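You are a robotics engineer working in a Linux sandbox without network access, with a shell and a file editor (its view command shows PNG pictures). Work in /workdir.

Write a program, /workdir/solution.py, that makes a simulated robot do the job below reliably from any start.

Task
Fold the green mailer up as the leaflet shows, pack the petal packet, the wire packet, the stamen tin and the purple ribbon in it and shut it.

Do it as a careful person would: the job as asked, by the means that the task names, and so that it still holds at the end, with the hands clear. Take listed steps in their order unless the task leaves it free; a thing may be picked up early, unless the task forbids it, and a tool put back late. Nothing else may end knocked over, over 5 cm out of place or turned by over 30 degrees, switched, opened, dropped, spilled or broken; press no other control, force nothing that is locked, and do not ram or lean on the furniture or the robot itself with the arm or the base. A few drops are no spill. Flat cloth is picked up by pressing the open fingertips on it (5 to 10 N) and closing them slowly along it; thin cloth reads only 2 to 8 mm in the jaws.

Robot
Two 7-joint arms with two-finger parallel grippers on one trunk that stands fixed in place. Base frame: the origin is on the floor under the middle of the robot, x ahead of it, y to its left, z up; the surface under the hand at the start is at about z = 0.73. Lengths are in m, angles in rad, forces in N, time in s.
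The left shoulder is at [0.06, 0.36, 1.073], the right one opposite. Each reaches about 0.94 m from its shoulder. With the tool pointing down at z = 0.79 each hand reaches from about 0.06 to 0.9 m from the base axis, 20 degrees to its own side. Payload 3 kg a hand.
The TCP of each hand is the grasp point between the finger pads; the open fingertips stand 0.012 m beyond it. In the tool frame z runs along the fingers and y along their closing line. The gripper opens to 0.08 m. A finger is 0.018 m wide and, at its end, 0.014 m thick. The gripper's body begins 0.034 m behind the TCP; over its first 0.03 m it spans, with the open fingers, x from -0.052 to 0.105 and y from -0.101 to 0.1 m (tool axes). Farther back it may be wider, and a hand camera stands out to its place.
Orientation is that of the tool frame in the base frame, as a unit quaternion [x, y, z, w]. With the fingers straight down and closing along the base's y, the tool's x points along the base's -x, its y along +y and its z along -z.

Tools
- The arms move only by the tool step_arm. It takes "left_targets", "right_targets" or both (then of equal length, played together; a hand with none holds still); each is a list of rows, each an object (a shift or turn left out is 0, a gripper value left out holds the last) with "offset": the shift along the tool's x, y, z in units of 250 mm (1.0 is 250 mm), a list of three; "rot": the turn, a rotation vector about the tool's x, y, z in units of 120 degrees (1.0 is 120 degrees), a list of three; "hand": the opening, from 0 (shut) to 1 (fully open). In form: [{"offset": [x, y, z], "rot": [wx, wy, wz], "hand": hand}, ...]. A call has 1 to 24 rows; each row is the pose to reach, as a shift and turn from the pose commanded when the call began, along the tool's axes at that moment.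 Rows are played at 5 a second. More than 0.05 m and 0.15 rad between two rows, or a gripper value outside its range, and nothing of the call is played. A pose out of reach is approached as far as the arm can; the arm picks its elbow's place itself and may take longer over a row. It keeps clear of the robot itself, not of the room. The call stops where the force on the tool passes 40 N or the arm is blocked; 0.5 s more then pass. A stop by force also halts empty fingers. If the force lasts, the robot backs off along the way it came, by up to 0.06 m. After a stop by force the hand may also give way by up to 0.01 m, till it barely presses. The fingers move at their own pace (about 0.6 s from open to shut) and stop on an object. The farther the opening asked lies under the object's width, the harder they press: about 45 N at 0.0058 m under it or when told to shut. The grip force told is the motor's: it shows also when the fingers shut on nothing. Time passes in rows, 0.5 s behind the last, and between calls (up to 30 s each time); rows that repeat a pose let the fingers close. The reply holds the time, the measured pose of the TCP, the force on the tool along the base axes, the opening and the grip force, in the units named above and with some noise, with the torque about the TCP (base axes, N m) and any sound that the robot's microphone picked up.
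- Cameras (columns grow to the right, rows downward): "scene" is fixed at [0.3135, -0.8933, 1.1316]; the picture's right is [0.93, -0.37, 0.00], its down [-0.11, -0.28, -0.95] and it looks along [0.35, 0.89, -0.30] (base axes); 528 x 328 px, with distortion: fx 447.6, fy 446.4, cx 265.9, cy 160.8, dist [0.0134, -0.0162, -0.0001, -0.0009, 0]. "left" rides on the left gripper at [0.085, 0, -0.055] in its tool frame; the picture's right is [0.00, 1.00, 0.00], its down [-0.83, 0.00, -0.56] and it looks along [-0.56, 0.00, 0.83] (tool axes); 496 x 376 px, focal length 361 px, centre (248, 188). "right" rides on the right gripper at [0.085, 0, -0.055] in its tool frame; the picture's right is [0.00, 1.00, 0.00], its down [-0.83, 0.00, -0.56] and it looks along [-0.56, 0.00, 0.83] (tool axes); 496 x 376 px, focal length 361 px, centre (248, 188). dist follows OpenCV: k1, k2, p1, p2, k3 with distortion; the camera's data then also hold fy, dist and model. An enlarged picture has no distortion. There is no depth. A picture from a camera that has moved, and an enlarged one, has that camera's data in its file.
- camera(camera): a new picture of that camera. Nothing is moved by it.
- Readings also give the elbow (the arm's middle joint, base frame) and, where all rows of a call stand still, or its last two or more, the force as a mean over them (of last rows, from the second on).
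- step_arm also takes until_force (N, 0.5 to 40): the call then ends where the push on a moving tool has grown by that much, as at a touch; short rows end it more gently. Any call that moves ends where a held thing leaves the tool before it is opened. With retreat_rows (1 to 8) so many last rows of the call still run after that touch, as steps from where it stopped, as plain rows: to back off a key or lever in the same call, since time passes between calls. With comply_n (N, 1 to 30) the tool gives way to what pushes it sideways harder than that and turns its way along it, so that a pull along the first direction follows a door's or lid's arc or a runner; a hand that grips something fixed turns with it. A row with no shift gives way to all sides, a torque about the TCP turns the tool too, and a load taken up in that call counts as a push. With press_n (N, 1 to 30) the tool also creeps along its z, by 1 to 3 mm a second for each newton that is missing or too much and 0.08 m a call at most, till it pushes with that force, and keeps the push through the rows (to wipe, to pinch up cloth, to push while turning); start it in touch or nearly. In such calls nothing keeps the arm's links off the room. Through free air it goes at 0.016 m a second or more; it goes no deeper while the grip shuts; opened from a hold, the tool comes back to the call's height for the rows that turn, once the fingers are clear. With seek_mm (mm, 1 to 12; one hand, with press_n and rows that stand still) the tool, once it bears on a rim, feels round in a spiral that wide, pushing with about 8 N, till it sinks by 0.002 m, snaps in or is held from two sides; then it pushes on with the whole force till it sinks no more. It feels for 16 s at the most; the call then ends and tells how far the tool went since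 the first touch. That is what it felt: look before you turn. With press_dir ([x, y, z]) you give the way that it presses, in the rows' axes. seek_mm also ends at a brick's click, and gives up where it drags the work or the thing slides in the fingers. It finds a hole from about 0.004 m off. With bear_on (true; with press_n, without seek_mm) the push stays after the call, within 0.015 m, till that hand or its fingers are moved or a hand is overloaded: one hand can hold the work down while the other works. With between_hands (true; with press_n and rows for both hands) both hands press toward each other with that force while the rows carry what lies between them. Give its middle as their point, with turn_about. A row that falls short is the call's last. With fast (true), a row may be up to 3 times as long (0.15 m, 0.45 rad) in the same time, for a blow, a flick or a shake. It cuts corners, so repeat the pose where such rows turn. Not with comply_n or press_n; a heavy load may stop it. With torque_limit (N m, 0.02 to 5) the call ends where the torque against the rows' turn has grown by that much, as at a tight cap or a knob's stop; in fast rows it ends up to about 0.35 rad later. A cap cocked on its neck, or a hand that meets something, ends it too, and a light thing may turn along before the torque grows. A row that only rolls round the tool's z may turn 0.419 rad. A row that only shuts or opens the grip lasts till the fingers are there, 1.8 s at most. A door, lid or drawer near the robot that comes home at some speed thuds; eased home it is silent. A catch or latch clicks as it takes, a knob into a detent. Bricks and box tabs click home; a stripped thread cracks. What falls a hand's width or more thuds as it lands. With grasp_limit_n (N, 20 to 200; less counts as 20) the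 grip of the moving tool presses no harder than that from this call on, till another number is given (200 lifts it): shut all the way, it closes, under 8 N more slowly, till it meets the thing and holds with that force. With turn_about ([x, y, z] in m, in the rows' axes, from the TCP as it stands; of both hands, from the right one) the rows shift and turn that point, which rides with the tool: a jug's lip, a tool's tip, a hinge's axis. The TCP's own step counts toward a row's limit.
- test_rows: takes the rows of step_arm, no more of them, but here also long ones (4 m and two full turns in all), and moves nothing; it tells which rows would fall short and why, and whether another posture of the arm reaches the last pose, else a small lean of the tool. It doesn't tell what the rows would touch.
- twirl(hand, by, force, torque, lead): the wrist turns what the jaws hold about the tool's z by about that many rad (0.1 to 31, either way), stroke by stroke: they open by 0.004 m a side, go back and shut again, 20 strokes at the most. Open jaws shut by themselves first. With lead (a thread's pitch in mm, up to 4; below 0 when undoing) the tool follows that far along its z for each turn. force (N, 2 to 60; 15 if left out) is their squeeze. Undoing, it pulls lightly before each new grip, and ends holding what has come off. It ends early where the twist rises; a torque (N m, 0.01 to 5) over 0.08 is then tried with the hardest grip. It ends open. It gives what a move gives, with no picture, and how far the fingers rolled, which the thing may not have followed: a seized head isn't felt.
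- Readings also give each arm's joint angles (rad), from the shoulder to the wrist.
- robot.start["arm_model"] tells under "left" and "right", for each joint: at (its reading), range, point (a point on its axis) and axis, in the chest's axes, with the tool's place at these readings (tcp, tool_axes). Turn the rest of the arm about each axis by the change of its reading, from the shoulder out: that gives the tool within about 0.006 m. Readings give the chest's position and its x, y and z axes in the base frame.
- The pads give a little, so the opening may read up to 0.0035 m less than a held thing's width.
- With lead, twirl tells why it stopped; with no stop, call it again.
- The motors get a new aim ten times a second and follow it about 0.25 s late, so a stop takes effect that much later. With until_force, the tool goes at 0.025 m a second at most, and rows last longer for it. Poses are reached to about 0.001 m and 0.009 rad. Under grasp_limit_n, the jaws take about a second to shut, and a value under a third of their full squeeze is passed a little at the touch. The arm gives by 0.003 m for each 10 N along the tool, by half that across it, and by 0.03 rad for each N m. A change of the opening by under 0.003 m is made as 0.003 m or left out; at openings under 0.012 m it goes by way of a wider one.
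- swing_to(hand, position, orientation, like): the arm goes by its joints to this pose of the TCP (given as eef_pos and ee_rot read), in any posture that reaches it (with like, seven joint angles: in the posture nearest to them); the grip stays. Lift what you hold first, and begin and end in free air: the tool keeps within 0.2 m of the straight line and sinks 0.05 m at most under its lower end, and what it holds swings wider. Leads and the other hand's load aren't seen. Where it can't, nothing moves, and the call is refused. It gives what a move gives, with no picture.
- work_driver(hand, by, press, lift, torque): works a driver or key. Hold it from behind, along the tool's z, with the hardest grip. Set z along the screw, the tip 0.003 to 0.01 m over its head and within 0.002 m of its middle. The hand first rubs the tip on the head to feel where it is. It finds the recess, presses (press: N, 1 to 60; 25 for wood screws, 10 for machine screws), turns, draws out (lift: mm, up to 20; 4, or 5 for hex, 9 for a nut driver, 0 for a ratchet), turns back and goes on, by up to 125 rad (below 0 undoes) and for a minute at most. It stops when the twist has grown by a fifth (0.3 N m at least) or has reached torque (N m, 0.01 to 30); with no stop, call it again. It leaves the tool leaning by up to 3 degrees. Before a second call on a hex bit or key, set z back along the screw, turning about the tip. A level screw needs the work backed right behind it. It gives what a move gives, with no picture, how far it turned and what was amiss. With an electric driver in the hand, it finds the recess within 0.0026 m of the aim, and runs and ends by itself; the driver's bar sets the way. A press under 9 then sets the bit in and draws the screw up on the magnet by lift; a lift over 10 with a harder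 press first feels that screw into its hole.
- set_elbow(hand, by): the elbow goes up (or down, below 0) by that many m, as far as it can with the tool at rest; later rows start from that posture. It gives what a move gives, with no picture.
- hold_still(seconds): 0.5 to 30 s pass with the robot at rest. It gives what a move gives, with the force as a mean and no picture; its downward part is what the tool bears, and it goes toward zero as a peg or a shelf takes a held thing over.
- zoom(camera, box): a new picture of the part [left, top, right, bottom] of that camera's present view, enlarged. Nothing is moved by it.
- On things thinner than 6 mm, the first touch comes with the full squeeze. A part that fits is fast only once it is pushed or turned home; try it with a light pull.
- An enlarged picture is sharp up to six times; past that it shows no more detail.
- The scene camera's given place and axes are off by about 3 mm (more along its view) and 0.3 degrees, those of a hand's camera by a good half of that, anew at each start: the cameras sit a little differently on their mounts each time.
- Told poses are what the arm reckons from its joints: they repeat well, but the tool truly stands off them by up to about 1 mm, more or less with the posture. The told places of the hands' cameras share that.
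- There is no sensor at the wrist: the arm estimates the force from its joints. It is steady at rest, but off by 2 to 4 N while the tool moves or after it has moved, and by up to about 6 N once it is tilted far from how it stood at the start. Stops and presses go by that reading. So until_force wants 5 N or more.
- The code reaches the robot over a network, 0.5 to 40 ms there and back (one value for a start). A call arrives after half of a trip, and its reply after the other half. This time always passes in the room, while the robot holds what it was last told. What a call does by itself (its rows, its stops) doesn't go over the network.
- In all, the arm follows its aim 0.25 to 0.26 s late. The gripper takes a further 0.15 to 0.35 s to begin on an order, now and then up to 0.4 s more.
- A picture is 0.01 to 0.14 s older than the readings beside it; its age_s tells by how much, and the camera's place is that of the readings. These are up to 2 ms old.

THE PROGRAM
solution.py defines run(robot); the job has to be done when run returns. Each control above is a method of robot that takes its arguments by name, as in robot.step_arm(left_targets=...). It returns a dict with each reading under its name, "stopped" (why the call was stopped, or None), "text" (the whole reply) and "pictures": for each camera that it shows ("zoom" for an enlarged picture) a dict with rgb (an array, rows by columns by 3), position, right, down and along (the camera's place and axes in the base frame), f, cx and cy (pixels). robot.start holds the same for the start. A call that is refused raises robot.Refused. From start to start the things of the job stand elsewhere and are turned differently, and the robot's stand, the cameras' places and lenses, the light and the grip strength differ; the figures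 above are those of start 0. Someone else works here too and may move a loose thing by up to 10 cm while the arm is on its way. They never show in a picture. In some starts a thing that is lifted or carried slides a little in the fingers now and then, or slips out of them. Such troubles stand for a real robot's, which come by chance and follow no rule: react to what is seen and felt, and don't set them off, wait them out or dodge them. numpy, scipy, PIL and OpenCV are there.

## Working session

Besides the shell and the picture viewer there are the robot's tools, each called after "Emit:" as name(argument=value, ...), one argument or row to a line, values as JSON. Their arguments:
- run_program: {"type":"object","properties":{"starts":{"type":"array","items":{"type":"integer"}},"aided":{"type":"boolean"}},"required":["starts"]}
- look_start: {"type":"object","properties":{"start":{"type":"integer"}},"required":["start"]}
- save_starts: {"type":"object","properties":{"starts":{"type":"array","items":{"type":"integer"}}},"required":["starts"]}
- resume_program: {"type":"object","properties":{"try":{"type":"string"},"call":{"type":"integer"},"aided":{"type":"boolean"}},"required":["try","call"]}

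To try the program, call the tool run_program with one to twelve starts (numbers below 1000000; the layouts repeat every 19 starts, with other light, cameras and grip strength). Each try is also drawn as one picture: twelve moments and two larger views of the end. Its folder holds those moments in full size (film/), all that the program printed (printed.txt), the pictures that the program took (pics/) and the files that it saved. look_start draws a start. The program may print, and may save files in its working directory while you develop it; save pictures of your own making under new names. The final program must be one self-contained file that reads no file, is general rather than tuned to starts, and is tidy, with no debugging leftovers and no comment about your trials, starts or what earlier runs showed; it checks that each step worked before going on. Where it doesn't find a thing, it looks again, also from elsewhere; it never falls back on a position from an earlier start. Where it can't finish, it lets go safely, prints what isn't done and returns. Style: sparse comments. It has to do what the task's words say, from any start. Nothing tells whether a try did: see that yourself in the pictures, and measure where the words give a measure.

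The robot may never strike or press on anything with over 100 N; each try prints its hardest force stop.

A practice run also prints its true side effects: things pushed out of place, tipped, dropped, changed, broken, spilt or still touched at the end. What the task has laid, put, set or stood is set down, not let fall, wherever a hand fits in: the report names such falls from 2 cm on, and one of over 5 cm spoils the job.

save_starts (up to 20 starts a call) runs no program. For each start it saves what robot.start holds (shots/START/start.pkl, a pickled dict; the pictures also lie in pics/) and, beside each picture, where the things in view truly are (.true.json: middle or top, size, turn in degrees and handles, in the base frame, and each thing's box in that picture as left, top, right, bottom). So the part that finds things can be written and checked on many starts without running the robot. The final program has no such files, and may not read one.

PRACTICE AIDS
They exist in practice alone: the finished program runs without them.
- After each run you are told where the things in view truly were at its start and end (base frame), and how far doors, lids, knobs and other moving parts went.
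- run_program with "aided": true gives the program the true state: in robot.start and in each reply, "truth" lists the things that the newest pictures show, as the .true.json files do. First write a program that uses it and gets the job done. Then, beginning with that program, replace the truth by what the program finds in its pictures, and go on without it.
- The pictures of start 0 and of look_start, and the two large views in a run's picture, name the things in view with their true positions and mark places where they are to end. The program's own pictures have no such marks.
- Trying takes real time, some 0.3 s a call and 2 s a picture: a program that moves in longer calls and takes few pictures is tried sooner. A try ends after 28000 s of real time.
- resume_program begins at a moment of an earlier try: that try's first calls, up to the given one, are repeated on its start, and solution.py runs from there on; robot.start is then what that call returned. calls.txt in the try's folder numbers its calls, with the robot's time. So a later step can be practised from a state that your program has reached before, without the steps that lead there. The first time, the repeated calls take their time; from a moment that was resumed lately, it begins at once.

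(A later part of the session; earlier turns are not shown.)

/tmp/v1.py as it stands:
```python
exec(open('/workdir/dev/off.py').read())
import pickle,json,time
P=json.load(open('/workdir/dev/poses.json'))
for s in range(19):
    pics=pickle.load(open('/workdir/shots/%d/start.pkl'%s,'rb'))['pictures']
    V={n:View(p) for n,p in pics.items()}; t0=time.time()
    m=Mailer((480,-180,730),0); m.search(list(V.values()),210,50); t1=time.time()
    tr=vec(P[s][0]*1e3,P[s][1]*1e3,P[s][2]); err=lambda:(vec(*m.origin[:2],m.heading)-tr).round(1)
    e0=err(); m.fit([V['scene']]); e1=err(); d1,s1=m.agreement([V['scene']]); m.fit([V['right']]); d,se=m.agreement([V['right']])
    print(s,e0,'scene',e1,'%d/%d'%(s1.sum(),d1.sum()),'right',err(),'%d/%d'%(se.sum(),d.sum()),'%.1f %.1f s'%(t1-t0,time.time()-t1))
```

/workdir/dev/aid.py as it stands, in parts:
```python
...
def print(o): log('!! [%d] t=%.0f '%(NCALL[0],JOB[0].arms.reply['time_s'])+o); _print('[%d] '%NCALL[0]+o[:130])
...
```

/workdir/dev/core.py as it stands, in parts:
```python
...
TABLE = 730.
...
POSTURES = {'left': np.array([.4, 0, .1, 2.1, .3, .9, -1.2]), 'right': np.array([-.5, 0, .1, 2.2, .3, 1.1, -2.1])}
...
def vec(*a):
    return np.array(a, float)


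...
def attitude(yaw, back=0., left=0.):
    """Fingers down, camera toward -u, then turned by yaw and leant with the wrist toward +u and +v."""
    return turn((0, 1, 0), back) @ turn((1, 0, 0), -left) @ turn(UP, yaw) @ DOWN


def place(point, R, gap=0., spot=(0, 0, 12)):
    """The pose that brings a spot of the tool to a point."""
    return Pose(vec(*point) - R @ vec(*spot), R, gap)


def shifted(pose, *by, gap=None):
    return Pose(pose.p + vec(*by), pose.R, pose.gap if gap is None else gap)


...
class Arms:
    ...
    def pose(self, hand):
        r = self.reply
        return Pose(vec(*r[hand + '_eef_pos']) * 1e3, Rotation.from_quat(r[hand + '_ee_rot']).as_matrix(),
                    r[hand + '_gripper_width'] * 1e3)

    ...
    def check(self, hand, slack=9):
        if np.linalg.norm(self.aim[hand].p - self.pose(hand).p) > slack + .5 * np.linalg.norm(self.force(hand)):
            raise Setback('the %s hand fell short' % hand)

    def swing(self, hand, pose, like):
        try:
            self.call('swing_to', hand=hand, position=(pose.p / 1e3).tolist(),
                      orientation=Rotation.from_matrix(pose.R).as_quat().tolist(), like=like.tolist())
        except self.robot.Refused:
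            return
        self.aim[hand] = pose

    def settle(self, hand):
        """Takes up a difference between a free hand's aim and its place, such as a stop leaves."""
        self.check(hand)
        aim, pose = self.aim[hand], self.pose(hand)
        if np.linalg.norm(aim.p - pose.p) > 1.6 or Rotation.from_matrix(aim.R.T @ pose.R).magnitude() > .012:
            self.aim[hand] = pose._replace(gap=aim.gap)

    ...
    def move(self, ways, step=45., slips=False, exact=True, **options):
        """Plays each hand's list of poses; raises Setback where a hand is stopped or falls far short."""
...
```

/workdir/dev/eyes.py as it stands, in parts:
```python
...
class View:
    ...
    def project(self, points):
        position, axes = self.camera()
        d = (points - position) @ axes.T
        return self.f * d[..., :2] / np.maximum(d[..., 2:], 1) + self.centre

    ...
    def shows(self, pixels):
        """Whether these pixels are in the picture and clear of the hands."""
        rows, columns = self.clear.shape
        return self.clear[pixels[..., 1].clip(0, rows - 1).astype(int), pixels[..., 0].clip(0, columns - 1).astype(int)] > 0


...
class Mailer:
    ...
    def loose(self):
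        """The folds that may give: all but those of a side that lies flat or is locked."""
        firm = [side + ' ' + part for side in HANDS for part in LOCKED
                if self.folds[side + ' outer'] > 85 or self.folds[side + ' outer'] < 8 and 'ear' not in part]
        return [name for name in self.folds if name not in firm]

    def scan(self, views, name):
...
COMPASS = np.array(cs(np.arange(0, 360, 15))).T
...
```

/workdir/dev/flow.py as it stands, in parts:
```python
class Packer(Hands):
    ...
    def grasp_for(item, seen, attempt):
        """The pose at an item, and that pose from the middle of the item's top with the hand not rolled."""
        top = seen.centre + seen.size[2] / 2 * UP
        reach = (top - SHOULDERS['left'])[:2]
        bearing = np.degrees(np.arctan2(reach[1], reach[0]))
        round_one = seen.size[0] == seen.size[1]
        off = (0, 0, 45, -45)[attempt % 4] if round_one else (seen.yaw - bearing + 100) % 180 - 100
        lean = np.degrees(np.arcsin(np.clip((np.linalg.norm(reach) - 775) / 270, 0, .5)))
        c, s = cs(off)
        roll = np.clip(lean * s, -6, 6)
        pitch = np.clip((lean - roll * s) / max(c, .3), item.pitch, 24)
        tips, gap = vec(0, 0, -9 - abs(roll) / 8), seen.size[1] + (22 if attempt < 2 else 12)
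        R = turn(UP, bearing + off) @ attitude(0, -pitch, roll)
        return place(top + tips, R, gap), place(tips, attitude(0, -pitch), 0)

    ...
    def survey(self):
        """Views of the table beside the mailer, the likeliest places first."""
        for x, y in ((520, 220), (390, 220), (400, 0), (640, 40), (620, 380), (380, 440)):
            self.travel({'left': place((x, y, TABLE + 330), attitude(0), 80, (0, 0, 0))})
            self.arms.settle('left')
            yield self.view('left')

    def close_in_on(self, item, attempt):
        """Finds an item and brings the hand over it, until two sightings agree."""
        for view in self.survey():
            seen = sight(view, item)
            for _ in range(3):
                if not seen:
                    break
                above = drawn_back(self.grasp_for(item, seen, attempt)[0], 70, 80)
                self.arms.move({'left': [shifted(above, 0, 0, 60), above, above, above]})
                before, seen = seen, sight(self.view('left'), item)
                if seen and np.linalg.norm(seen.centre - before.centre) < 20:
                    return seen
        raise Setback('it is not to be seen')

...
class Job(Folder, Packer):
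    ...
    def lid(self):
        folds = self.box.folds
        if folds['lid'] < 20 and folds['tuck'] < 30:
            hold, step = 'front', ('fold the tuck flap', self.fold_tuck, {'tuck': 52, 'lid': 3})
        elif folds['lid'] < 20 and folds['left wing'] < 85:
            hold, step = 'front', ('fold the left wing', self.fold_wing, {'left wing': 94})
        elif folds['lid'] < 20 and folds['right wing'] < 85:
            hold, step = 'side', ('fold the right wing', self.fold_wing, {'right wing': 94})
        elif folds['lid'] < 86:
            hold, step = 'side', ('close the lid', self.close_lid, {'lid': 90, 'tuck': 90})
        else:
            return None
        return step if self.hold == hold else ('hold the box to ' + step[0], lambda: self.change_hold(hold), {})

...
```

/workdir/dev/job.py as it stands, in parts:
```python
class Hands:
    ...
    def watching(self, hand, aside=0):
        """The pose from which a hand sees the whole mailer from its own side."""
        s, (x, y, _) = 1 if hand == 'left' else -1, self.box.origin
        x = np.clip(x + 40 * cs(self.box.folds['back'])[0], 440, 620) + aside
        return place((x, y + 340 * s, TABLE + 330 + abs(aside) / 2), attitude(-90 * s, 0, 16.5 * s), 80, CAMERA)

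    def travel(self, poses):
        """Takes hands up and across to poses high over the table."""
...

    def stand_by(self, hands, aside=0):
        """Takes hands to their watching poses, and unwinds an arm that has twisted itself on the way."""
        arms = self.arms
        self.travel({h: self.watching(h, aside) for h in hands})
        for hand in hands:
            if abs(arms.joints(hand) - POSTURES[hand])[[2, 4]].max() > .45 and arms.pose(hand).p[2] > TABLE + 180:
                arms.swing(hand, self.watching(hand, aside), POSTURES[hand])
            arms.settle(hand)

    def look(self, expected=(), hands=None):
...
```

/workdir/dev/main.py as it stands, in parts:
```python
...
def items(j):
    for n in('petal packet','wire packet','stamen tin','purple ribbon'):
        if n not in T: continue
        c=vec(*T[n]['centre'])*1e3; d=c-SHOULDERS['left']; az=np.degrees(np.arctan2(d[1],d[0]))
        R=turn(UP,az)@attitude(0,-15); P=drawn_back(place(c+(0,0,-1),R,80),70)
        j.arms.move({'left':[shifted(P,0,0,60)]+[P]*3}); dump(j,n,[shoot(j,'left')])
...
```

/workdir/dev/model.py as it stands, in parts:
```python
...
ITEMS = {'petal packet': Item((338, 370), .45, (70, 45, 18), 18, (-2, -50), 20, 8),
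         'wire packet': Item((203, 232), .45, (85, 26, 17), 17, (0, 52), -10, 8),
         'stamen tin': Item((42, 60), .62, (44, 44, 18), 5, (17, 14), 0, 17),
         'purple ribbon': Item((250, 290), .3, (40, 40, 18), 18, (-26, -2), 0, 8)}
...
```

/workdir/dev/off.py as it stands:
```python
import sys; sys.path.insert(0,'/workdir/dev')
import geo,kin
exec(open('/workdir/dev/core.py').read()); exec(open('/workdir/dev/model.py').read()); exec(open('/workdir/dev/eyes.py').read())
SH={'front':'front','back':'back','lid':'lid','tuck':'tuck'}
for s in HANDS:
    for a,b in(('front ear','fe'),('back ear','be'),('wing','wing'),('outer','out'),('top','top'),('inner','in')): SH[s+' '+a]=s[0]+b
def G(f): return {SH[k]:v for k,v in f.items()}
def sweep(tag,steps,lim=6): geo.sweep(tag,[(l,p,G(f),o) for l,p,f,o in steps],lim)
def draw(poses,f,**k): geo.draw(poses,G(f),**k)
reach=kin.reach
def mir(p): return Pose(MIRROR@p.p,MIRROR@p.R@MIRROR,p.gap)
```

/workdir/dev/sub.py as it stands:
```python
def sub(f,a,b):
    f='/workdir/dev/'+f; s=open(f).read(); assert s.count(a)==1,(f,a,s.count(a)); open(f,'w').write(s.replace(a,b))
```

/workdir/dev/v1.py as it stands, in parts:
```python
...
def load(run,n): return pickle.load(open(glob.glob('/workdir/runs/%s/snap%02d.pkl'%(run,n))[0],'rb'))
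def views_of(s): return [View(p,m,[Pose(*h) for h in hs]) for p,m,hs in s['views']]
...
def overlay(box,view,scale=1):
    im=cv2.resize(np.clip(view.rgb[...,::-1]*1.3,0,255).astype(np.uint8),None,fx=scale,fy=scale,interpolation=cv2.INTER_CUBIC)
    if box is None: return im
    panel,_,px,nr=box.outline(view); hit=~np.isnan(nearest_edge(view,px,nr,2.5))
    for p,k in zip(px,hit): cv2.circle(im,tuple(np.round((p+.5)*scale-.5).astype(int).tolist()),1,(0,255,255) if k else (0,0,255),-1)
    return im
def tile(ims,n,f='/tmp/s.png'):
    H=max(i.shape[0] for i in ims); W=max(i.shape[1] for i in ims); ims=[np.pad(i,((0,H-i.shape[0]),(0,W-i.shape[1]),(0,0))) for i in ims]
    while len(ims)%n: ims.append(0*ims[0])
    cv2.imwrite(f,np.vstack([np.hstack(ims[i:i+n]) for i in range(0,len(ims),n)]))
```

View /tmp/s.png

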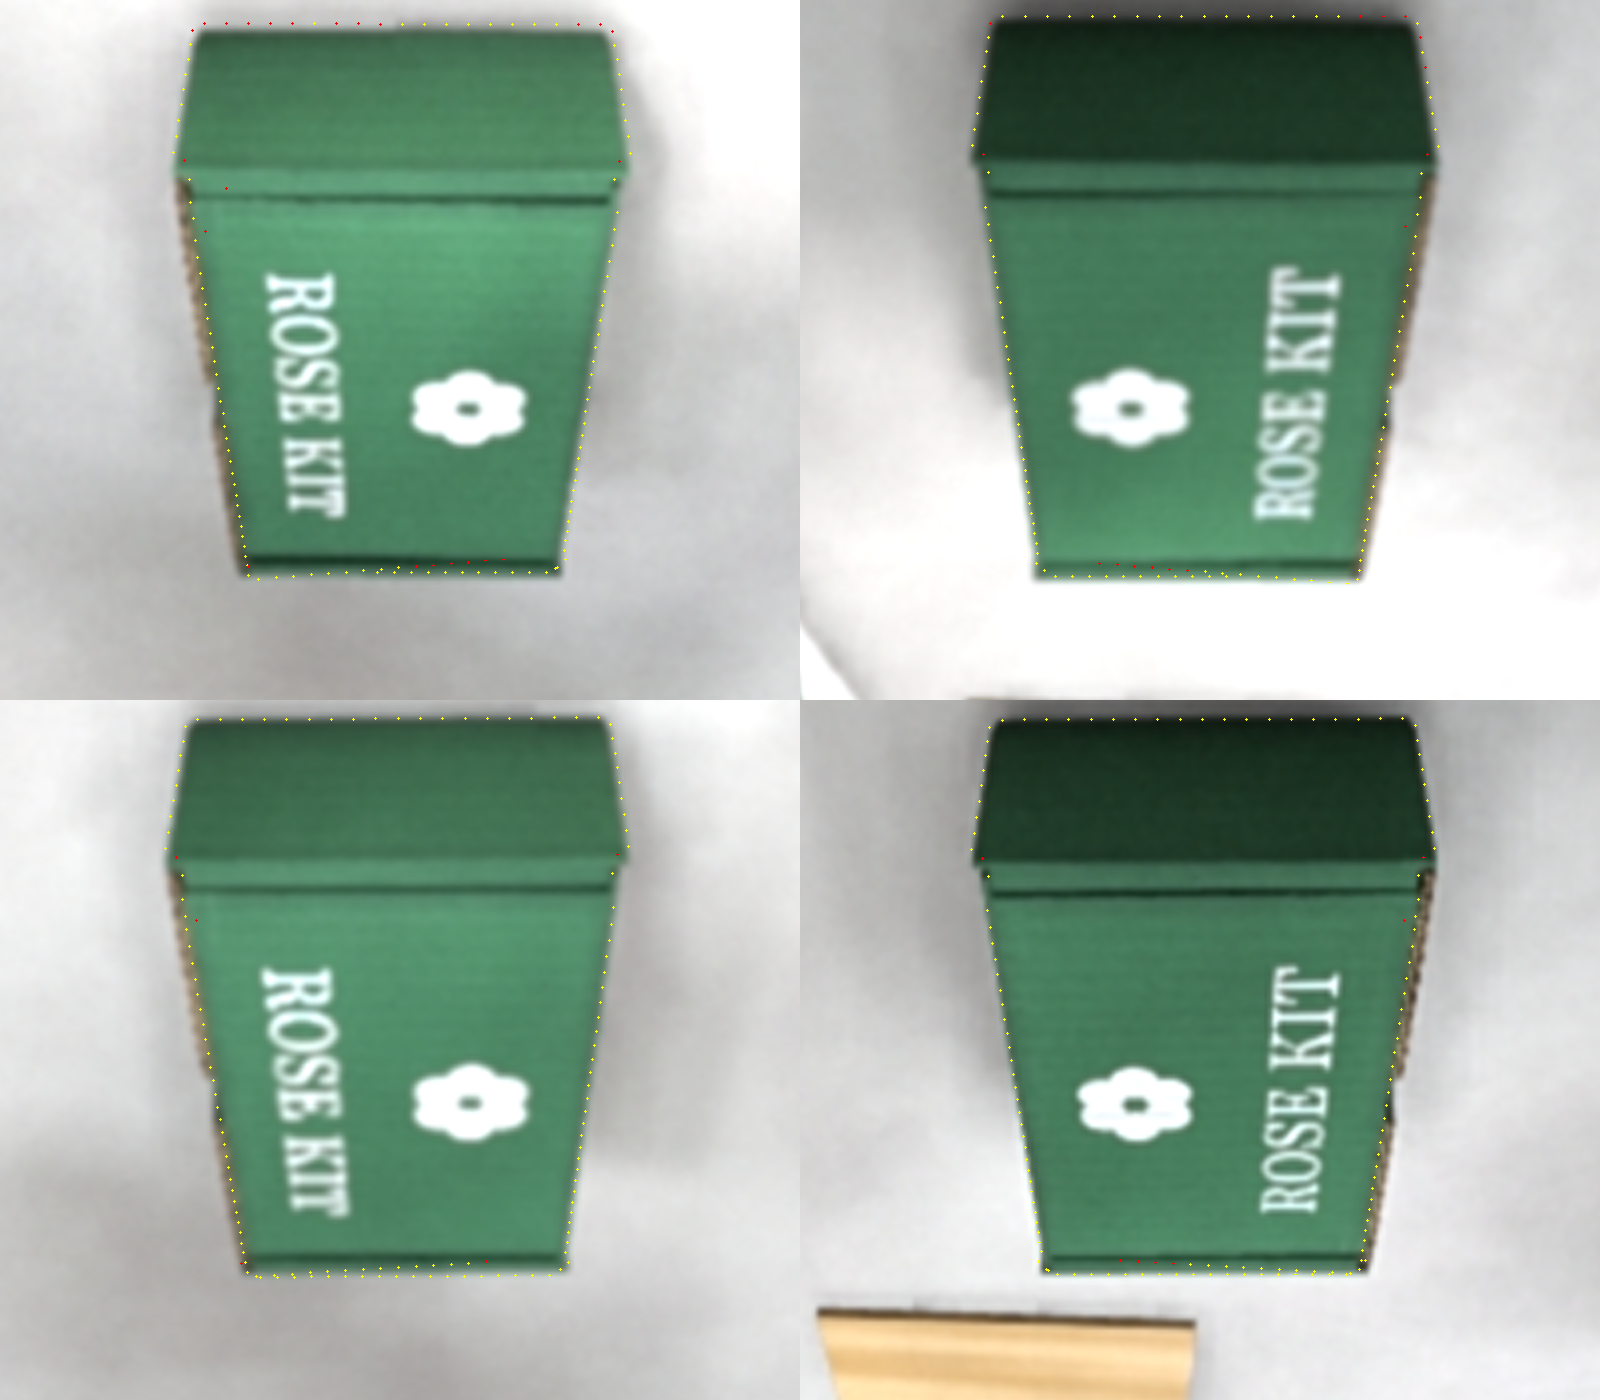

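```bash
cd /workdir; cat > /tmp/e.py <<'E'
exec(open('/workdir/dev/sub.py').read())
sub('eyes.py','''        """The folds that may give: all but those of a side that lies flat or is locked."""
''','''        """The folds that may give: all but those of a side that lies flat or is locked, and of a shut lid."""
''')
sub('eyes.py','''        return [name for name in self.folds if name not in firm]
''','''        if self.folds['lid'] > 85:
            firm += ['lid', 'tuck', 'left wing', 'right wing']
        return [name for name in self.folds if name not in firm]
''')
sub('flow.py','''        elif folds['lid'] < 86:
            hold, step = 'side', ('close the lid', self.close_lid, {'lid': 90, 'tuck': 90})
        else:
            return None
''','''        elif folds['lid'] < 85:
            hold, step = 'side', ('close the lid', self.close_lid, {'lid': 90, 'tuck': 90})
        else:
            return self.hold and ('let go', self.let_go, {})
''')
sub('job.py','''    def stand_by(self, hands, aside=0):
        """Takes hands to their watching poses, and unwinds an arm that has twisted itself on the way."""
        arms = self.arms
        self.travel({h: self.watching(h, aside) for h in hands})
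        for hand in hands:
            if abs(arms.joints(hand) - POSTURES[hand])[[2, 4]].max() > .45 and arms.pose(hand).p[2] > TABLE + 180:
                arms.swing(hand, self.watching(hand, aside), POSTURES[hand])
            arms.settle(hand)
''','''    def stand_by(self, hands, aside=0):
        self.travel({h: self.watching(h, aside) for h in hands})
        for hand in hands:
            self.arms.unwind(hand, self.watching(hand, aside))
''')
sub('core.py','''    def settle(self, hand):
        """Takes up a difference between a free hand's aim and its place, such as a stop leaves."""
        self.check(hand)
''','''    def unwind(self, hand, pose):
        """Untwists an arm that has wound itself up on its way to a pose in free air, and takes up any miss."""
        joints, easy = self.joints(hand), POSTURES[hand]
        if abs(joints - easy)[[2, 4]].max() > .45 and self.pose(hand).p[2] > TABLE + 130:
            self.swing(hand, pose, np.r_[easy[:6], joints[6]])
        self.check(hand)
''')
E
python3 /tmp/e.py; cat dev/drift.py; cat dev/kin.py | head -60; grep -h swung runs/081*/log.txt | cut -c1-70 | sort | uniq -c | sort -rn | head -40
```

```text
exec(open('/workdir/dev/off.py').read())
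LO,HI=np.array(kin.AM['left']['range']).T
def solve(q,pose,h='left',n=8):
    for i in range(n):
        t,Rt,P,Ax=kin.fk(h,q); e=np.r_[pose.p/1e3-t,Rotation.from_matrix(pose.R@Rt.T).as_rotvec()]
        J=np.vstack([np.cross(Ax,t-P).T,Ax.T]); q=q+J.T@np.linalg.solve(J@J.T+1e-5*np.eye(6),e)
    return q
def follow(q,way,h='left'):
    a=Arms.__new__(Arms); t,R,_,_=kin.fk(h,q); a.aim={h:Pose(t*1e3,R,80)}; qs=[]
    for p in a.rows(h,way,10): q=solve(q,p,h,2); qs.append(q)
    return np.array(qs)
import pickle,json,numpy as np
from geo import *
AM=pickle.load(open('/workdir/shots/0/start.pkl','rb'))['arm_model']; CH=np.array([0,0,1.073])
POSES=json.load(open('/workdir/dev/poses.json'))
def rod(a,t):
    K=np.array([[0,-a[2],a[1]],[a[2],0,-a[0]],[-a[1],a[0],0]]); return np.eye(3)+np.sin(t)*K+(1-np.cos(t))*K@K
def fk(h,q):
    m=AM[h]; R=np.eye(3); t=CH.copy(); P=[];Ax=[]
    for a,p,q0,qi in zip(np.array(m['axis']),np.array(m['point']),m['at'],q):
        a=a/np.linalg.norm(a); P.append(R@p+t); Ax.append(R@a); Ri=rod(a,qi-q0); t=t+R@(p-Ri@p); R=R@Ri
    return R@m['tcp']+t,R@np.array(m['tool_axes']).T,np.array(P),np.array(Ax)
def twist(R,h):
    z=-R[:,2]; ax=np.cross([0,0,1.],z); n=np.linalg.norm(ax); tv=ax/n*np.arctan2(n,z[2]) if n>1e-9 else ax*0
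    Y=Rot.from_rotvec(-tv).as_matrix()@R@DOWN; y=np.degrees(np.arctan2(Y[1,0],Y[0,0])); c=-80 if h=='left' else 70
    return tv,(y-c+180)%360-180+c
def ik(h,p,R,q=None):
    lo,hi=np.array(AM[h]['range']).T
    if q is None:
        s=-1 if h=='left' else 1; az=np.arctan2(p[1]+.36*s,p[0]-.06); q=np.array([s*az,.5,0,2.,0,.7,-s*(twist(R,h)[1]*D-az)]); q=np.clip(q,lo,hi)
    for i in range(60):
        t,Rt,P,Ax=fk(h,q); e=np.r_[p-t,.3*Rot.from_matrix(R@Rt.T).as_rotvec()]
        J=np.vstack([np.cross(Ax,t-P).T,.3*Ax.T]); Ji=J.T@np.linalg.inv(J@J.T+2e-4*np.eye(6))
        g=np.array([0,0,-.1*q[2],0,-.02*q[4],0,0])+np.maximum(lo+.3-q,0)*.3+np.minimum(hi-.3-q,0)*.3
        dq=Ji@e+(np.eye(7)-Ji@J)@g*(i<50); q=np.clip(q+dq*min(1,.3/np.abs(dq).max()),lo,hi)
    return q,np.linalg.norm(e)*1e3,min((q-lo).min(),(hi-q).min())
def caps(h,q):
    t,R,P,Ax=fk(h,q); seg=lambda a,b,r:[(a+(b-a)*s,r) for s in np.linspace(0,1,6)]
    f=P[4]-Ax[4]*.384*np.sign(Ax[4]@(P[4]-P[3]))
    return seg(P[1],P[3],.065)+seg(f,P[4],.06)+seg(P[4],P[6]+0,.055)+seg(t-R[:,2]*.15,t-R[:,2]*.25,.048)
def world(pose,lay):
    x,y,h=lay; M=Rz(h); return np.array([x,y,.73])+M@pose[0]*1e-3,M@pose[1]
def reach(tag,pairs,lays=None):
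    """pairs: list of (left pose|None, right pose|None)"""
    out=[]
    for i,lay in (enumerate(POSES) if lays is None else lays.items()):
        err={'left':0,'right':0}; mg={'left':9,'right':9}; gap=999; low=999
        for pr in pairs:
            C=[]
            for h,ps in zip(('left','right'),pr):
                if ps is None: continue
                q,e,m=ik(h,*world(ps,lay)); err[h]=max(err[h],e); mg[h]=min(mg[h],m); C.append(caps(h,q))
                low=min(low,min(c[2]-r-.73 for c,r in C[-1])*1e3)
            if len(C)==2: gap=min(gap,min(np.linalg.norm(a-b)-r-s for a,r in C[0] for b,s in C[1])*1e3)
        f=''.join(' %s%s'%(h[0].upper(),'!%d'%err[h] if err[h]>2 else '~%.2f'%mg[h]) for h in err if err[h]>2 or mg[h]<.15)
        if gap<30: f+=' gap%d'%gap
        if low<35: f+=' low%d'%low
        if f: out.append('%s:%s'%(i,f))
    print(tag,'reach:',' |'.join(out) or 'ok')
      1     swung right[-0.6, -0.0, 0.2, 2.2, 0.3, 1.1, -2.1]e(-0.3,0.1,-0.0|0
      1     swung right[-0.5, -0.1, 0.1, 2.2, 0.3, 1.1, -2.1]e(0.3,0.5,0.2|0.2
      1     swung right[-0.4, -0.3, -0.0, 2.5, 0.3, 1.1, -2.1]e(0.1,0.4,-0.3|0
      1     swung right[-0.4, -0.2, 0.1, 2.4, 0.3, 1.1, -2.1]e(0.1,0.1,0.5|0.1
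      1     swung right[-0.4, -0.2, 0.1, 2.3, 0.3, 1.1, -2.1]e(0.4,0.3,-0.1|0.
      1     swung right[-0.4, -0.2, 0.1, 2.3, 0.3, 1.1, -2.1]e(0.1,-0.6,-0.0|0
      1     swung right[-0.4, -0.2, 0.1, 2.3, 0.3, 1.1, -2.1]e(-0.3,0.1,-0.2|0
      1     swung right[-0.4, -0.2, 0.0, 2.4, 0.3, 1.1, -2.1]e(0.2,-0.5,0.1|0.
      1     swung right[-0.4, -0.2, 0.0, 2.4, 0.3, 1.1, -2.1]e(0.1,-0.5,0.2|0.
      1     swung right[-0.4, -0.1, 0.1, 2.3, 0.3, 1.1, -2.1]e(0.3,-0.3,-0.1|0
      1     swung right[-0.4, -0.1, 0.1, 2.3, 0.3, 1.1, -2.1]e(0.0,0.2,-0.8|0.
      1     swung right[-0.4, -0.1, 0.1, 2.3, 0.3, 1.1, -2.1]e(-0.4,0.0,0.1|0.
      1     swung right[-0.4, -0.1, 0.1, 2.3, 0.3, 1.1, -2.1]e(-0.3,0.1,-0.4|0
      1     swung right[-0.4, -0.1, 0.1, 2.3, 0.3, 1.1, -2.0]e(0.3,0.5,0.1|0.2
      1     swung right[-0.4, -0.1, 0.1, 2.3, 0.3, 1.1, -2.0]e(0.2,-0.4,-0.0|0
      1     swung right[-0.4, -0.1, 0.0, 2.3, 0.3, 1.1, -2.1]e(0.3,0.3,-0.3|0.
      1     swung right[-0.4, -0.1, 0.0, 2.3, 0.3, 1.1, -2.1]e(0.1,-0.6,0.1|0.
      1     swung right[-0.4, -0.1, 0.0, 2.3, 0.3, 1.1, -2.1]e(0.1,-0.1,-0.0|0
      1     swung right[-0.4, -0.1, 0.0, 2.3, 0.3, 1.1, -2.1]e(-0.3,0.2,-0.2|0
      1     swung right[-0.4, -0.1, 0.0, 2.3, 0.3, 1.1, -2.1]e(-0.1,0.1,0.1|0.
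      1     swung right[-0.4, -0.1, 0.0, 2.3, 0.3, 1.1, -2.1]e(-0.0,-0.0,-0.2|
      1     swung right[-0.4, -0.1, -0.0, 2.3, 0.3, 1.1, -2.1]e(0.4,0.0,0.3|0.
      1     swung right[-0.3, -0.4, -0.0, 2.6, 0.3, 1.1, -2.1]e(-0.5,-0.0,-0.0
      1     swung right[-0.3, -0.4, -0.0, 2.6, 0.3, 1.1, -2.1]e(-0.1,0.3,-0.2|
      1     swung right[-0.3, -0.3, 0.1, 2.5, 0.3, 1.0, -2.0]e(0.1,0.2,-0.1|0.
      1     swung right[-0.3, -0.2, 0.0, 2.4, 0.3, 1.1, -2.1]e(0.0,0.3,0.2|0.0
      1     swung right[-0.3, -0.2, 0.0, 2.3, 0.3, 1.1, -2.1]e(0.0,-0.2,-0.0|0
      1     swung right[-0.3, -0.1, 0.0, 2.3, 0.3, 1.1, -2.1]e(0.3,0.2,-0.4|0.
      1     swung right[-0.3, -0.1, -0.1, 2.3, 0.3, 1.1, -2.1]e(-0.6,0.2,-0.1|
      1     swung right[-0.2, -0.4, -0.0, 2.6, 0.3, 1.0, -1.9]e(0.2,0.3,0.2|0.
      1     swung right[-0.1, -0.4, 0.0, 2.6, 0.4, 1.0, -1.9]e(-0.2,-0.4,0.2|0
      1     swung left[2.3, -1.1, -1.4, 2.1, -1.0, 1.1, -0.3]e(-0.3,-0.3,-1.3|
      1     swung left[1.6, 0.8, -1.0, 1.5, 0.7, 1.2, 0.6]e(0.7,0.1,-0.7|0.28)
      1     swung left[1.1, 0.0, -0.6, 2.2, 0.4, 0.8, -1.2]e(-0.3,0.3,0.4|0.20
      1     swung left[1.1, 0.0, -0.5, 2.2, 0.4, 0.8, -1.2]e(-0.3,0.4,0.2|0.26
      1     swung left[1.1, 0.0, -0.5, 2.2, 0.4, 0.8, -1.2]e(-0.3,-0.1,-0.0|0.
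      1     swung left[1.0, 0.0, -0.4, 2.2, 0.4, 0.8, -1.2]e(0.3,0.4,-0.0|0.31
      1     swung left[1.0, 0.0, -0.4, 2.2, 0.4, 0.8, -1.2]e(0.2,0.3,-0.3|0.12
      1     swung left[1.0, 0.0, -0.4, 2.2, 0.4, 0.8, -1.2]e(0.1,-0.2,0.1|0.38
      1     swung left[1.0, 0.0, -0.4, 2.2, 0.4, 0.8, -1.2]e(0.1,-0.2,0.1|0.18
```

```bash
cd /workdir; grep -B1 -h "swung left" runs/081*/log.txt | grep -v "^--" | cut -c1-150 | head -70; grep -n -B4 "swung left\[2.3\|swung left\[1.6" runs/081*/log.txt | cut -c1-220
```

```text
    q l[1.2,0.1,-0.7,2.2,0.4,0.8,-1.3]e(0.1,0.3,0.4|0.21) r[-0.2,-0.1,-0.1,2.3,0.3,1.0,-2.0]e(-0.4,0.2,0.6|0.18)
    swung left[0.6, 0.1, -0.1, 2.2, 0.4, 0.8, -1.3]e(0.3,0.6,-0.3|0.12)
    q l[1.8,0.1,-1.2,2.2,0.4,0.8,-1.3]e(-0.2,0.6,-1.6|0.39)
    swung left[0.7, 0.0, -0.1, 2.2, 0.3, 0.8, -1.2]e(-0.1,-0.1,-0.3|0.33)
    q l[1.0,0.0,-0.4,2.2,0.4,0.8,-1.2]e(0.1,-0.1,0.1|0.38)
    swung left[1.0, 0.0, -0.4, 2.2, 0.4, 0.8, -1.2]e(0.1,-0.2,0.1|0.38)
    q l[1.0,0.0,-0.4,2.2,0.4,0.8,-1.2]e(0.4,0.3,-0.0|0.24) r[-0.3,-0.2,0.0,2.3,0.3,1.1,-2.1]e(-0.3,-0.8,-0.1|0.08)
    swung left[1.0, 0.0, -0.4, 2.2, 0.4, 0.8, -1.2]e(0.3,0.4,-0.0|0.31)
    q l[2.4,-1.3,-1.4,2.1,-1.2,1.3,-0.2]e(-0.7,0.1,0.9|0.19) r[-0.3,-0.2,0.0,2.3,0.3,1.1,-2.1]e(-0.3,-0.5,0.4|0.08)
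    swung left[0.6, 0.0, -0.0, 2.2, 0.3, 0.8, -1.2]e(0.1,-0.4,0.2|0.19)
    q l[1.2,0.1,-0.7,2.2,0.4,0.8,-1.3]e(-0.0,0.1,-0.3|0.18) r[-0.3,-0.1,0.0,2.3,0.3,1.1,-2.0]e(-0.0,-0.1,0.5|0.08)
    swung left[0.6, 0.0, -0.0, 2.2, 0.3, 0.8, -1.2]e(-0.3,-0.3,-0.5|0.11)
    q l[2.5,0.4,-1.9,2.3,0.8,0.9,-1.5]e(0.4,0.4,-1.0|0.24) r[-0.4,-0.3,0.1,2.5,0.3,1.1,-2.1]e(-0.1,0.2,-0.0|0.35)
    swung left[0.4, -0.1, 0.2, 2.4, 0.4, 0.8, -1.2]e(-0.3,0.0,-0.4|0.18)
    q l[1.6,0.0,-1.0,2.2,0.4,0.8,-1.2]e(-0.4,0.3,0.6|0.20)
    swung left[0.6, 0.0, 0.0, 2.2, 0.3, 0.8, -1.2]e(-0.0,0.1,0.1|0.18)
    q l[1.0,0.0,-0.4,2.2,0.3,0.8,-1.2]e(-0.2,-0.4,0.1|0.18)
    swung left[1.0, 0.0, -0.4, 2.2, 0.3, 0.8, -1.2]e(-0.1,-0.4,0.1|0.18)
    q l[1.0,0.0,-0.4,2.2,0.3,0.8,-1.2]e(0.0,0.3,0.1|0.18) r[-0.3,-0.2,0.0,2.3,0.3,1.1,-2.1]e(-0.1,-0.5,-0.0|0.08)
    swung left[1.0, 0.0, -0.4, 2.2, 0.3, 0.8, -1.2]e(-0.1,0.4,0.1|0.18)
    q l[2.4,-1.4,-1.4,2.1,-1.2,1.4,-0.2]e(-0.3,0.6,-1.4|0.24) r[-0.3,-0.2,0.0,2.3,0.3,1.1,-2.1]e(0.6,-0.1,-0.1|0.08)
    swung left[0.6, 0.0, -0.0, 2.2, 0.3, 0.8, -1.2]e(0.1,0.3,-0.1|0.08)
    q l[1.0,0.0,-0.4,2.2,0.4,0.8,-1.2]e(0.2,0.6,-0.3|0.12) r[-0.3,-0.2,-0.0,2.3,0.3,1.1,-2.1]e(0.5,0.2,0.3|0.08)
    swung left[1.0, 0.0, -0.4, 2.2, 0.4, 0.8, -1.2]e(0.2,0.3,-0.3|0.12)
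    q l[1.0,0.0,-0.4,2.2,0.4,0.8,-1.2]e(-0.0,-0.4,-0.0|0.12)
    swung left[1.0, 0.0, -0.4, 2.2, 0.4, 0.8, -1.2]e(-0.0,-0.4,-0.0|0.12)
    q l[1.1,0.0,-0.5,2.2,0.4,0.8,-1.2]e(-0.3,0.4,0.4|0.31)
    swung left[1.1, 0.0, -0.5, 2.2, 0.4, 0.8, -1.2]e(-0.3,0.4,0.2|0.26)
    q l[1.0,0.0,-0.4,2.2,0.3,0.8,-1.2]e(0.2,-0.2,-0.3|0.19)
    swung left[1.0, 0.0, -0.4, 2.2, 0.3, 0.8, -1.2]e(0.2,-0.2,-0.3|0.11)
    q l[1.0,0.0,-0.4,2.2,0.3,0.8,-1.2]e(-0.1,0.2,0.2|0.11) r[-0.3,-0.2,-0.1,2.4,0.3,1.1,-2.1]e(0.3,-0.5,0.3|0.18)
    swung left[1.0, 0.0, -0.4, 2.2, 0.3, 0.8, -1.2]e(-0.1,0.2,0.2|0.11)
    q l[0.0,0.5,0.6,1.7,-0.0,0.9,-1.0]e(0.3,0.0,-0.0|0.18) r[-0.4,0.2,0.1,1.9,0.3,1.2,-2.1]e(-0.4,0.1,0.3|0.31)
    swung left[0.4, 0.4, 0.3, 1.7, 0.2, 0.9, -1.1]e(-0.1,-0.4,0.1|0.33)
    q l[1.0,0.2,-0.4,2.0,0.4,0.9,-1.3]e(-0.1,0.0,0.4|0.26) r[-0.6,0.0,0.2,2.2,0.3,1.1,-2.1]e(-0.6,0.1,-0.2|0.24)
    swung left[0.6, 0.2, 0.0, 2.0, 0.3, 0.8, -1.2]e(-0.0,-0.2,-0.1|0.19)
    q l[1.4,0.1,-0.9,2.1,0.5,0.8,-1.3]e(-0.1,0.4,-0.4|0.24)
    swung left[0.5, 0.1, 0.1, 2.1, 0.3, 0.8, -1.2]e(0.2,-0.1,-0.3|0.18)
    q l[2.4,-1.2,-1.4,2.0,-1.1,1.3,-0.3]e(-0.6,-0.2,0.3|0.26) r[-0.4,-0.1,0.1,2.3,0.3,1.1,-2.0]e(-0.0,-0.1,-0.0|0.18)
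    swung left[0.5, 0.1, 0.0, 2.1, 0.3, 0.8, -1.2]e(-0.3,0.2,-0.1|0.31)
    q l[1.1,0.1,-0.6,2.1,0.4,0.8,-1.3]e(-0.2,0.3,-0.1|0.18) r[-0.4,-0.1,0.1,2.3,0.3,1.1,-2.0]e(0.2,-0.0,-0.0|0.18)
    swung left[0.5, 0.1, 0.1, 2.1, 0.3, 0.8, -1.2]e(0.0,-0.2,0.4|0.08)
    q l[-0.1,-0.3,0.7,2.5,0.6,0.9,-1.5]e(-0.5,0.3,-0.1|0.20) r[-0.1,-0.4,-0.1,2.6,0.3,1.0,-1.9]e(-0.2,-0.2,-0.0|0.29)
    swung left[0.1, -0.3, 0.5, 2.5, 0.5, 0.8, -1.4]e(-0.1,0.2,0.4|0.19)
    q l[-0.2,-0.4,0.7,2.5,0.6,0.9,-1.5]e(0.2,0.3,0.7|0.29) r[-0.1,-0.4,-0.1,2.6,0.3,1.0,-1.9]e(-0.4,0.5,-0.0|0.29)
    swung left[0.1, -0.3, 0.5, 2.5, 0.5, 0.8, -1.4]e(0.2,0.4,0.3|0.33)
    q l[2.5,0.5,-2.0,2.4,0.9,1.0,-1.5]e(-0.1,0.4,0.2|0.21) r[-0.1,-0.4,-0.2,2.6,0.2,1.1,-2.0]e(-0.2,0.4,-0.4|0.18)
    swung left[0.2, -0.2, 0.4, 2.4, 0.4, 0.8, -1.2]e(-0.1,-0.2,-0.4|0.20)
    q l[1.7,0.0,-1.1,2.2,0.4,0.8,-1.2]e(0.0,0.3,0.1|0.24)
    swung left[0.8, 0.0, -0.2, 2.2, 0.4, 0.8, -1.2]e(0.2,-0.0,-0.3|0.21)
    q l[1.0,0.0,-0.4,2.2,0.3,0.8,-1.2]e(0.9,0.2,-0.0|0.08)
    swung left[1.0, 0.0, -0.4, 2.2, 0.3, 0.8, -1.2]e(-0.1,0.5,-0.0|0.12)
    q l[1.0,0.0,-0.4,2.2,0.3,0.8,-1.2]e(0.3,-0.4,0.1|0.12) r[-0.3,-0.2,0.0,2.4,0.3,1.1,-2.1]e(0.1,0.1,-0.0|0.24)
    swung left[1.0, 0.0, -0.4, 2.2, 0.3, 0.8, -1.2]e(0.2,-0.2,0.1|0.12)
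    q l[2.2,-0.6,-1.6,2.2,-0.5,0.8,-0.6]e(0.1,0.0,0.4|0.18) r[-0.3,-0.2,0.0,2.3,0.3,1.1,-2.1]e(-0.3,-0.7,-0.1|0.31)
    swung left[0.6, 0.0, -0.0, 2.2, 0.3, 0.8, -1.2]e(0.2,0.1,0.1|0.29)
    q l[2.3,-1.4,-1.4,2.1,-1.2,1.4,-0.2]e(0.4,-0.4,0.1|0.41) r[-0.3,-0.2,0.0,2.4,0.3,1.1,-2.0]e(-0.3,0.3,-0.1|0.24)
    swung left[0.6, 0.0, 0.0, 2.2, 0.3, 0.8, -1.2]e(0.6,0.1,-0.4|0.08)
    q l[2.3,-1.4,-1.3,2.1,-1.3,1.4,-0.2]e(-0.3,-1.0,0.1|0.24) r[-0.3,-0.2,0.0,2.4,0.3,1.1,-2.0]e(-0.5,-0.5,-0.3|0.24)
    swung left[0.6, 0.0, 0.0, 2.2, 0.3, 0.8, -1.2]e(0.3,-0.2,-0.0|0.18)
    q l[0.9,0.0,-0.4,2.2,0.3,0.8,-1.2]e(-0.5,-0.0,-0.1|0.18) r[-0.3,-0.2,0.0,2.4,0.3,1.1,-2.0]e(-0.3,-0.0,-0.1|0.26)
    swung left[0.9, 0.0, -0.4, 2.2, 0.3, 0.8, -1.2]e(-0.4,-0.1,-0.2|0.26)
    q l[0.9,0.0,-0.4,2.2,0.3,0.8,-1.2]e(0.1,0.2,0.3|0.26)
    swung left[0.9, 0.0, -0.4, 2.2, 0.3, 0.8, -1.2]e(0.1,0.3,0.3|0.26)
    q l[1.0,0.0,-0.4,2.2,0.3,0.8,-1.2]e(-0.2,0.1,-0.1|0.19)
    swung left[1.0, 0.0, -0.4, 2.2, 0.3, 0.8, -1.2]e(-0.2,-0.0,-0.2|0.18)
    q l[1.4,0.1,-0.8,2.1,0.4,0.8,-1.2]e(-0.0,-0.0,-0.0|0.38) r[-0.4,-0.1,0.0,2.3,0.3,1.1,-2.1]e(0.4,0.1,-0.6|0.11)
    swung left[0.5, 0.1, 0.1, 2.1, 0.3, 0.8, -1.2]e(-0.3,0.4,-0.2|0.37)
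    q l[1.6,0.1,-1.1,2.2,0.4,0.8,-1.3]e(0.1,-0.3,-0.1|0.26)
    swung left[0.5, 0.0, 0.0, 2.2, 0.3, 0.8, -1.2]e(-0.6,0.1,-0.8|0.08)
runs/081_start32/log.txt-629-    twisted left[1.2, -1.4, -1.8, 2.8, -1.6, 1.2, -0.8]
runs/081_start32/log.txt-630-[526]   back_off t=869 L[0,-1,-1] off(0.3,-1.7,0.1) 
runs/081_start32/log.txt-631-    twisted left[2.3, -1.1, -1.4, 2.1, -1.0, 1.1, -0.3]
runs/081_start32/log.txt-632-    q l[2.3,-1.1,-1.4,2.1,-1.0,1.1,-0.3]e(-0.3,-0.3,-1.3|0.34) r[-0.3,-0.2,0.0,2.3,0.3,1.1,-2.0]e(0.4,-0.3,-0.7|0.24)
runs/081_start32/log.txt:633:    swung left[2.3, -1.1, -1.4, 2.1, -1.0, 1.1, -0.3]e(-0.3,-0.3,-1.3|0.34)
--
runs/081_start32/log.txt-646-    > 535 left hand out of reach, approached as far as the arm can: row 1 (row 1: joint 1 at its end (1 is at the shoulder); short by 0.012 m and 0.07 rad)
runs/081_start32/log.txt-647-    twisted left[2.9, -1.2, -1.6, 1.8, -1.2, 1.4, 0.9]
runs/081_start32/log.txt-648-    > 536 left hand out of reach, approached as far as the arm can: row 1 (row 1: joint 1 at its end (1 is at the shoulder); short by 0.024 m and 0.14 rad)
runs/081_start32/log.txt-649-    q l[2.9,-1.2,-1.6,1.8,-1.2,1.4,0.9]e(0.1,-0.2,-0.3|0.00)
runs/081_start32/log.txt:650:    swung left[1.6, 0.8, -1.0, 1.5, 0.7, 1.2, 0.6]e(0.7,0.1,-0.7|0.28)
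```

```bash
cd /workdir; cat > /tmp/e.py <<'E'
exec(open('/workdir/dev/sub.py').read())
sub('job.py','''    def stand_by(self, hands, aside=0):
        self.travel({h: self.watching(h, aside) for h in hands})
        for hand in hands:
            self.arms.unwind(hand, self.watching(hand, aside))
''','''    def stand_at(self, poses):
        self.travel(poses)
        for hand, pose in poses.items():
            self.arms.unwind(hand, pose)

    def stand_by(self, hands, aside=0):
        self.stand_at({hand: self.watching(hand, aside) for hand in hands})
''')
sub('flow.py','''            self.travel({'left': place((x, y, TABLE + 330), attitude(0), 80, (0, 0, 0))})
            self.arms.settle('left')
''','''            self.stand_at({'left': place((x, y, TABLE + 330), attitude(0), 80, (0, 0, 0))})
''')
sub('flow.py','''                self.arms.move({'left': [shifted(above, 0, 0, 60), above, above, above]})
''','''                self.stand_at({'left': shifted(above, 0, 0, 60)})
                self.arms.move({'left': [above] * 3})
''')
sub('flow.py','''        round_one = seen.size[0] == seen.size[1]
        off = (0, 0, 45, -45)[attempt % 4] if round_one else (seen.yaw - bearing + 100) % 180 - 100
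''','''        round_one, least = seen.size[0] == seen.size[1], -120 if np.linalg.norm(reach) < 700 else -100
        off = (0, 0, 45, -45)[attempt % 4] if round_one else (seen.yaw - bearing - least) % 180 + least
''')
E
python3 /tmp/e.py; grep -n "settle" dev/*.py; grep -E "SIGHT|MISSING|!!" runs/081_start32/log.txt | cut -c1-170 | head -70
```

```text
[18] SIGHT 03 petal packet None
[18] SIGHT 04 wire packet [482.0, 339.0, 739.0] yaw 84 m0.7 h17 err[0.5, 3.8, -5.5]
[18] SIGHT 05 stamen tin None
[18] SIGHT 06 purple ribbon None
[18] SIGHT 07 petal packet [396.0, 347.0, 745.0] yaw 84 m0.4 h18 err[0.4, 1.9, -0.0]
[18] SIGHT 08 wire packet [485.0, 338.0, 739.0] yaw 84 m0.8 h17 err[3.8, 3.5, -5.5]
[18] SIGHT 09 stamen tin None
[18] SIGHT 10 purple ribbon [468.0, 196.0, 739.0] yaw -52 m1.1 h18 err[4.1, 0.4, -6.0]
[192] SIGHT 26 petal packet None
[194] SIGHT 27 petal packet [396.0, 347.0, 745.0] yaw 84 m0.4 h18 err[0.2, 1.6, -0.0]
[196] SIGHT 28 petal packet [396.0, 346.0, 745.0] yaw 83 m0.5 h18 err[0.3, 0.9, -0.0]
!! [212] t=419 trying to pack the petal packet: an arm cannot follow its way
[220] MISSING ['pp', 'wp', 'st', 'pr']
[222] SIGHT 31 petal packet None
[224] SIGHT 32 petal packet [395.0, 347.0, 745.0] yaw 84 m0.3 h18 err[0.0, 1.7, -0.2]
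[226] SIGHT 33 petal packet [395.0, 346.0, 745.0] yaw 83 m0.4 h18 err[-0.5, 1.0, -0.0]
!! [242] t=463 trying to pack the petal packet: an arm cannot follow its way
[250] MISSING ['pp', 'wp', 'st', 'pr']
[252] SIGHT 36 petal packet None
[254] SIGHT 37 petal packet [393.0, 346.0, 745.0] yaw 84 m0.3 h18 err[0.1, 1.0, -0.0]
[256] SIGHT 38 petal packet [393.0, 345.0, 745.0] yaw 83 m0.5 h18 err[0.1, 0.5, -0.0]
!! [272] t=507 trying to pack the petal packet: an arm cannot follow its way
[280] MISSING ['pp', 'wp', 'st', 'pr']
[282] SIGHT 41 petal packet None
[284] SIGHT 42 petal packet [390.0, 345.0, 745.0] yaw 84 m0.3 h18 err[0.1, 1.0, -0.0]
[286] SIGHT 43 petal packet [390.0, 344.0, 745.0] yaw 83 m0.4 h18 err[0.0, 0.2, -0.0]
!! [302] t=551 trying to pack the petal packet: an arm cannot follow its way
[310] MISSING ['pp', 'wp', 'st', 'pr']
[312] SIGHT 46 wire packet [481.0, 338.0, 740.0] yaw 84 m0.7 h17 err[-0.4, 3.2, -3.5]
[314] SIGHT 47 wire packet [480.0, 336.0, 744.0] yaw 83 m0.2 h17 err[-0.6, 0.7, 0.5]
[328] MISSING ['pp', 'st', 'pr'] wp[2, 54, 11] t0 y180
[330] SIGHT 49 stamen tin None
[332] SIGHT 50 stamen tin None
[334] SIGHT 51 stamen tin None
[336] SIGHT 52 stamen tin None
[338] SIGHT 53 stamen tin None
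[340] SIGHT 54 stamen tin None
!! [340] t=607 trying to pack the stamen tin: it is not to be seen
[346] MISSING ['pp', 'st', 'pr'] wp[2, 54, 11] t0 y180
[348] SIGHT 56 stamen tin None
[350] SIGHT 57 stamen tin None
[352] SIGHT 58 stamen tin None
[354] SIGHT 59 stamen tin None
[356] SIGHT 60 stamen tin None
[358] SIGHT 61 stamen tin None
!! [358] t=633 trying to pack the stamen tin: it is not to be seen
[363] MISSING ['pp', 'st', 'pr'] wp[2, 54, 11] t0 y180
[365] SIGHT 63 stamen tin None
[367] SIGHT 64 stamen tin None
[369] SIGHT 65 stamen tin None
[371] SIGHT 66 stamen tin None
[373] SIGHT 67 stamen tin None
[375] SIGHT 68 stamen tin None
!! [375] t=655 trying to pack the stamen tin: it is not to be seen
[381] MISSING ['pp', 'st', 'pr'] wp[2, 54, 11] t0 y180
[383] SIGHT 70 stamen tin None
[385] SIGHT 71 stamen tin None
[387] SIGHT 72 stamen tin None
[389] SIGHT 73 stamen tin None
[391] SIGHT 74 stamen tin None
[393] SIGHT 75 stamen tin None
!! [393] t=680 trying to pack the stamen tin: it is not to be seen
[399] MISSING ['pp', 'st', 'pr'] wp[2, 54, 11] t0 y180
[401] SIGHT 77 purple ribbon None
[403] SIGHT 78 purple ribbon [468.0, 196.0, 739.0] yaw 23 m1.1 h18 err[4.3, 0.2, -5.8]
[405] SIGHT 79 purple ribbon [464.0, 197.0, 745.0] yaw -2 m0.2 h18 err[-0.0, 0.7, -0.1]
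!! [414] t=708 trying to pack the purple ribbon: a hand was stopped: stopped in row 6 (left hand): the held thing left the tool; the commanded pose is now the 
[422] MISSING ['pp', 'st', 'pr'] wp[2, 54, 11] t0 y180
[424] SIGHT 82 purple ribbon None
[426] SIGHT 83 purple ribbon [482.0, -27.0, 741.0] yaw 7 m0.6 h18 err[-1.4, 2.5, 2.2]
```

```bash
cd /workdir; cat > /tmp/a.py <<'E'
exec(open('/workdir/dev/v1.py').read())
from collections import defaultdict
R=defaultdict(list)
for f in sorted(glob.glob('runs/0[78]*/snap*.pkl')):
    s=pickle.load(open(f,'rb'))
    if s['tag'] not in ITEMS or s['tag'] not in s['things']: continue
    v=views_of(s)[0]; t=s['things'][s['tag']]
    if not t['live']: continue
    c=vec(*t['centre'])*1e3+(0,0,9); 
    r={'petal packet':14,'wire packet':8,'stamen tin':16,'purple ribbon':16}[s['tag']]
    px=v.project(c+np.array([(*(COMPASS[i]*r),0) for i in range(24)]))
    if not v.shows(px).all(): continue
    hsv=cv2.cvtColor(v.rgb,cv2.COLOR_RGB2HSV)[px[:,1].round().astype(int),px[:,0].round().astype(int)]
    hsv[:,0]=(hsv[:,0]-20)%360+20
    R[(f.split('/')[1],s['tag'])].append(np.median(hsv,0))
runs=sorted({k[0] for k in R})
for r in runs:
    print(r[:12].ljust(12),' | '.join(('%3.0f-%3.0f %.2f %3.0f'%(np.array(R[r,n])[:,0].min(),np.array(R[r,n])[:,0].max(),np.array(R[r,n])[:,1].min(),np.array(R[r,n])[:,2].max()) if (r,n) in R else ' '*16) for n in ITEMS))
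ims=[overlay(None,views_of(load('081_start32',n))[0]) for n in (49,50,79,47)]
tile(ims,2)
E
python3 /tmp/a.py
```

```text
Traceback (most recent call last):
  File "/tmp/a.py", line 7, in <module>
    v=views_of(s)[0]; t=s['things'][s['tag']]
      ~~~~~~~~^^^
  File "<string>", line 4, in views_of
KeyError: 'views'
```

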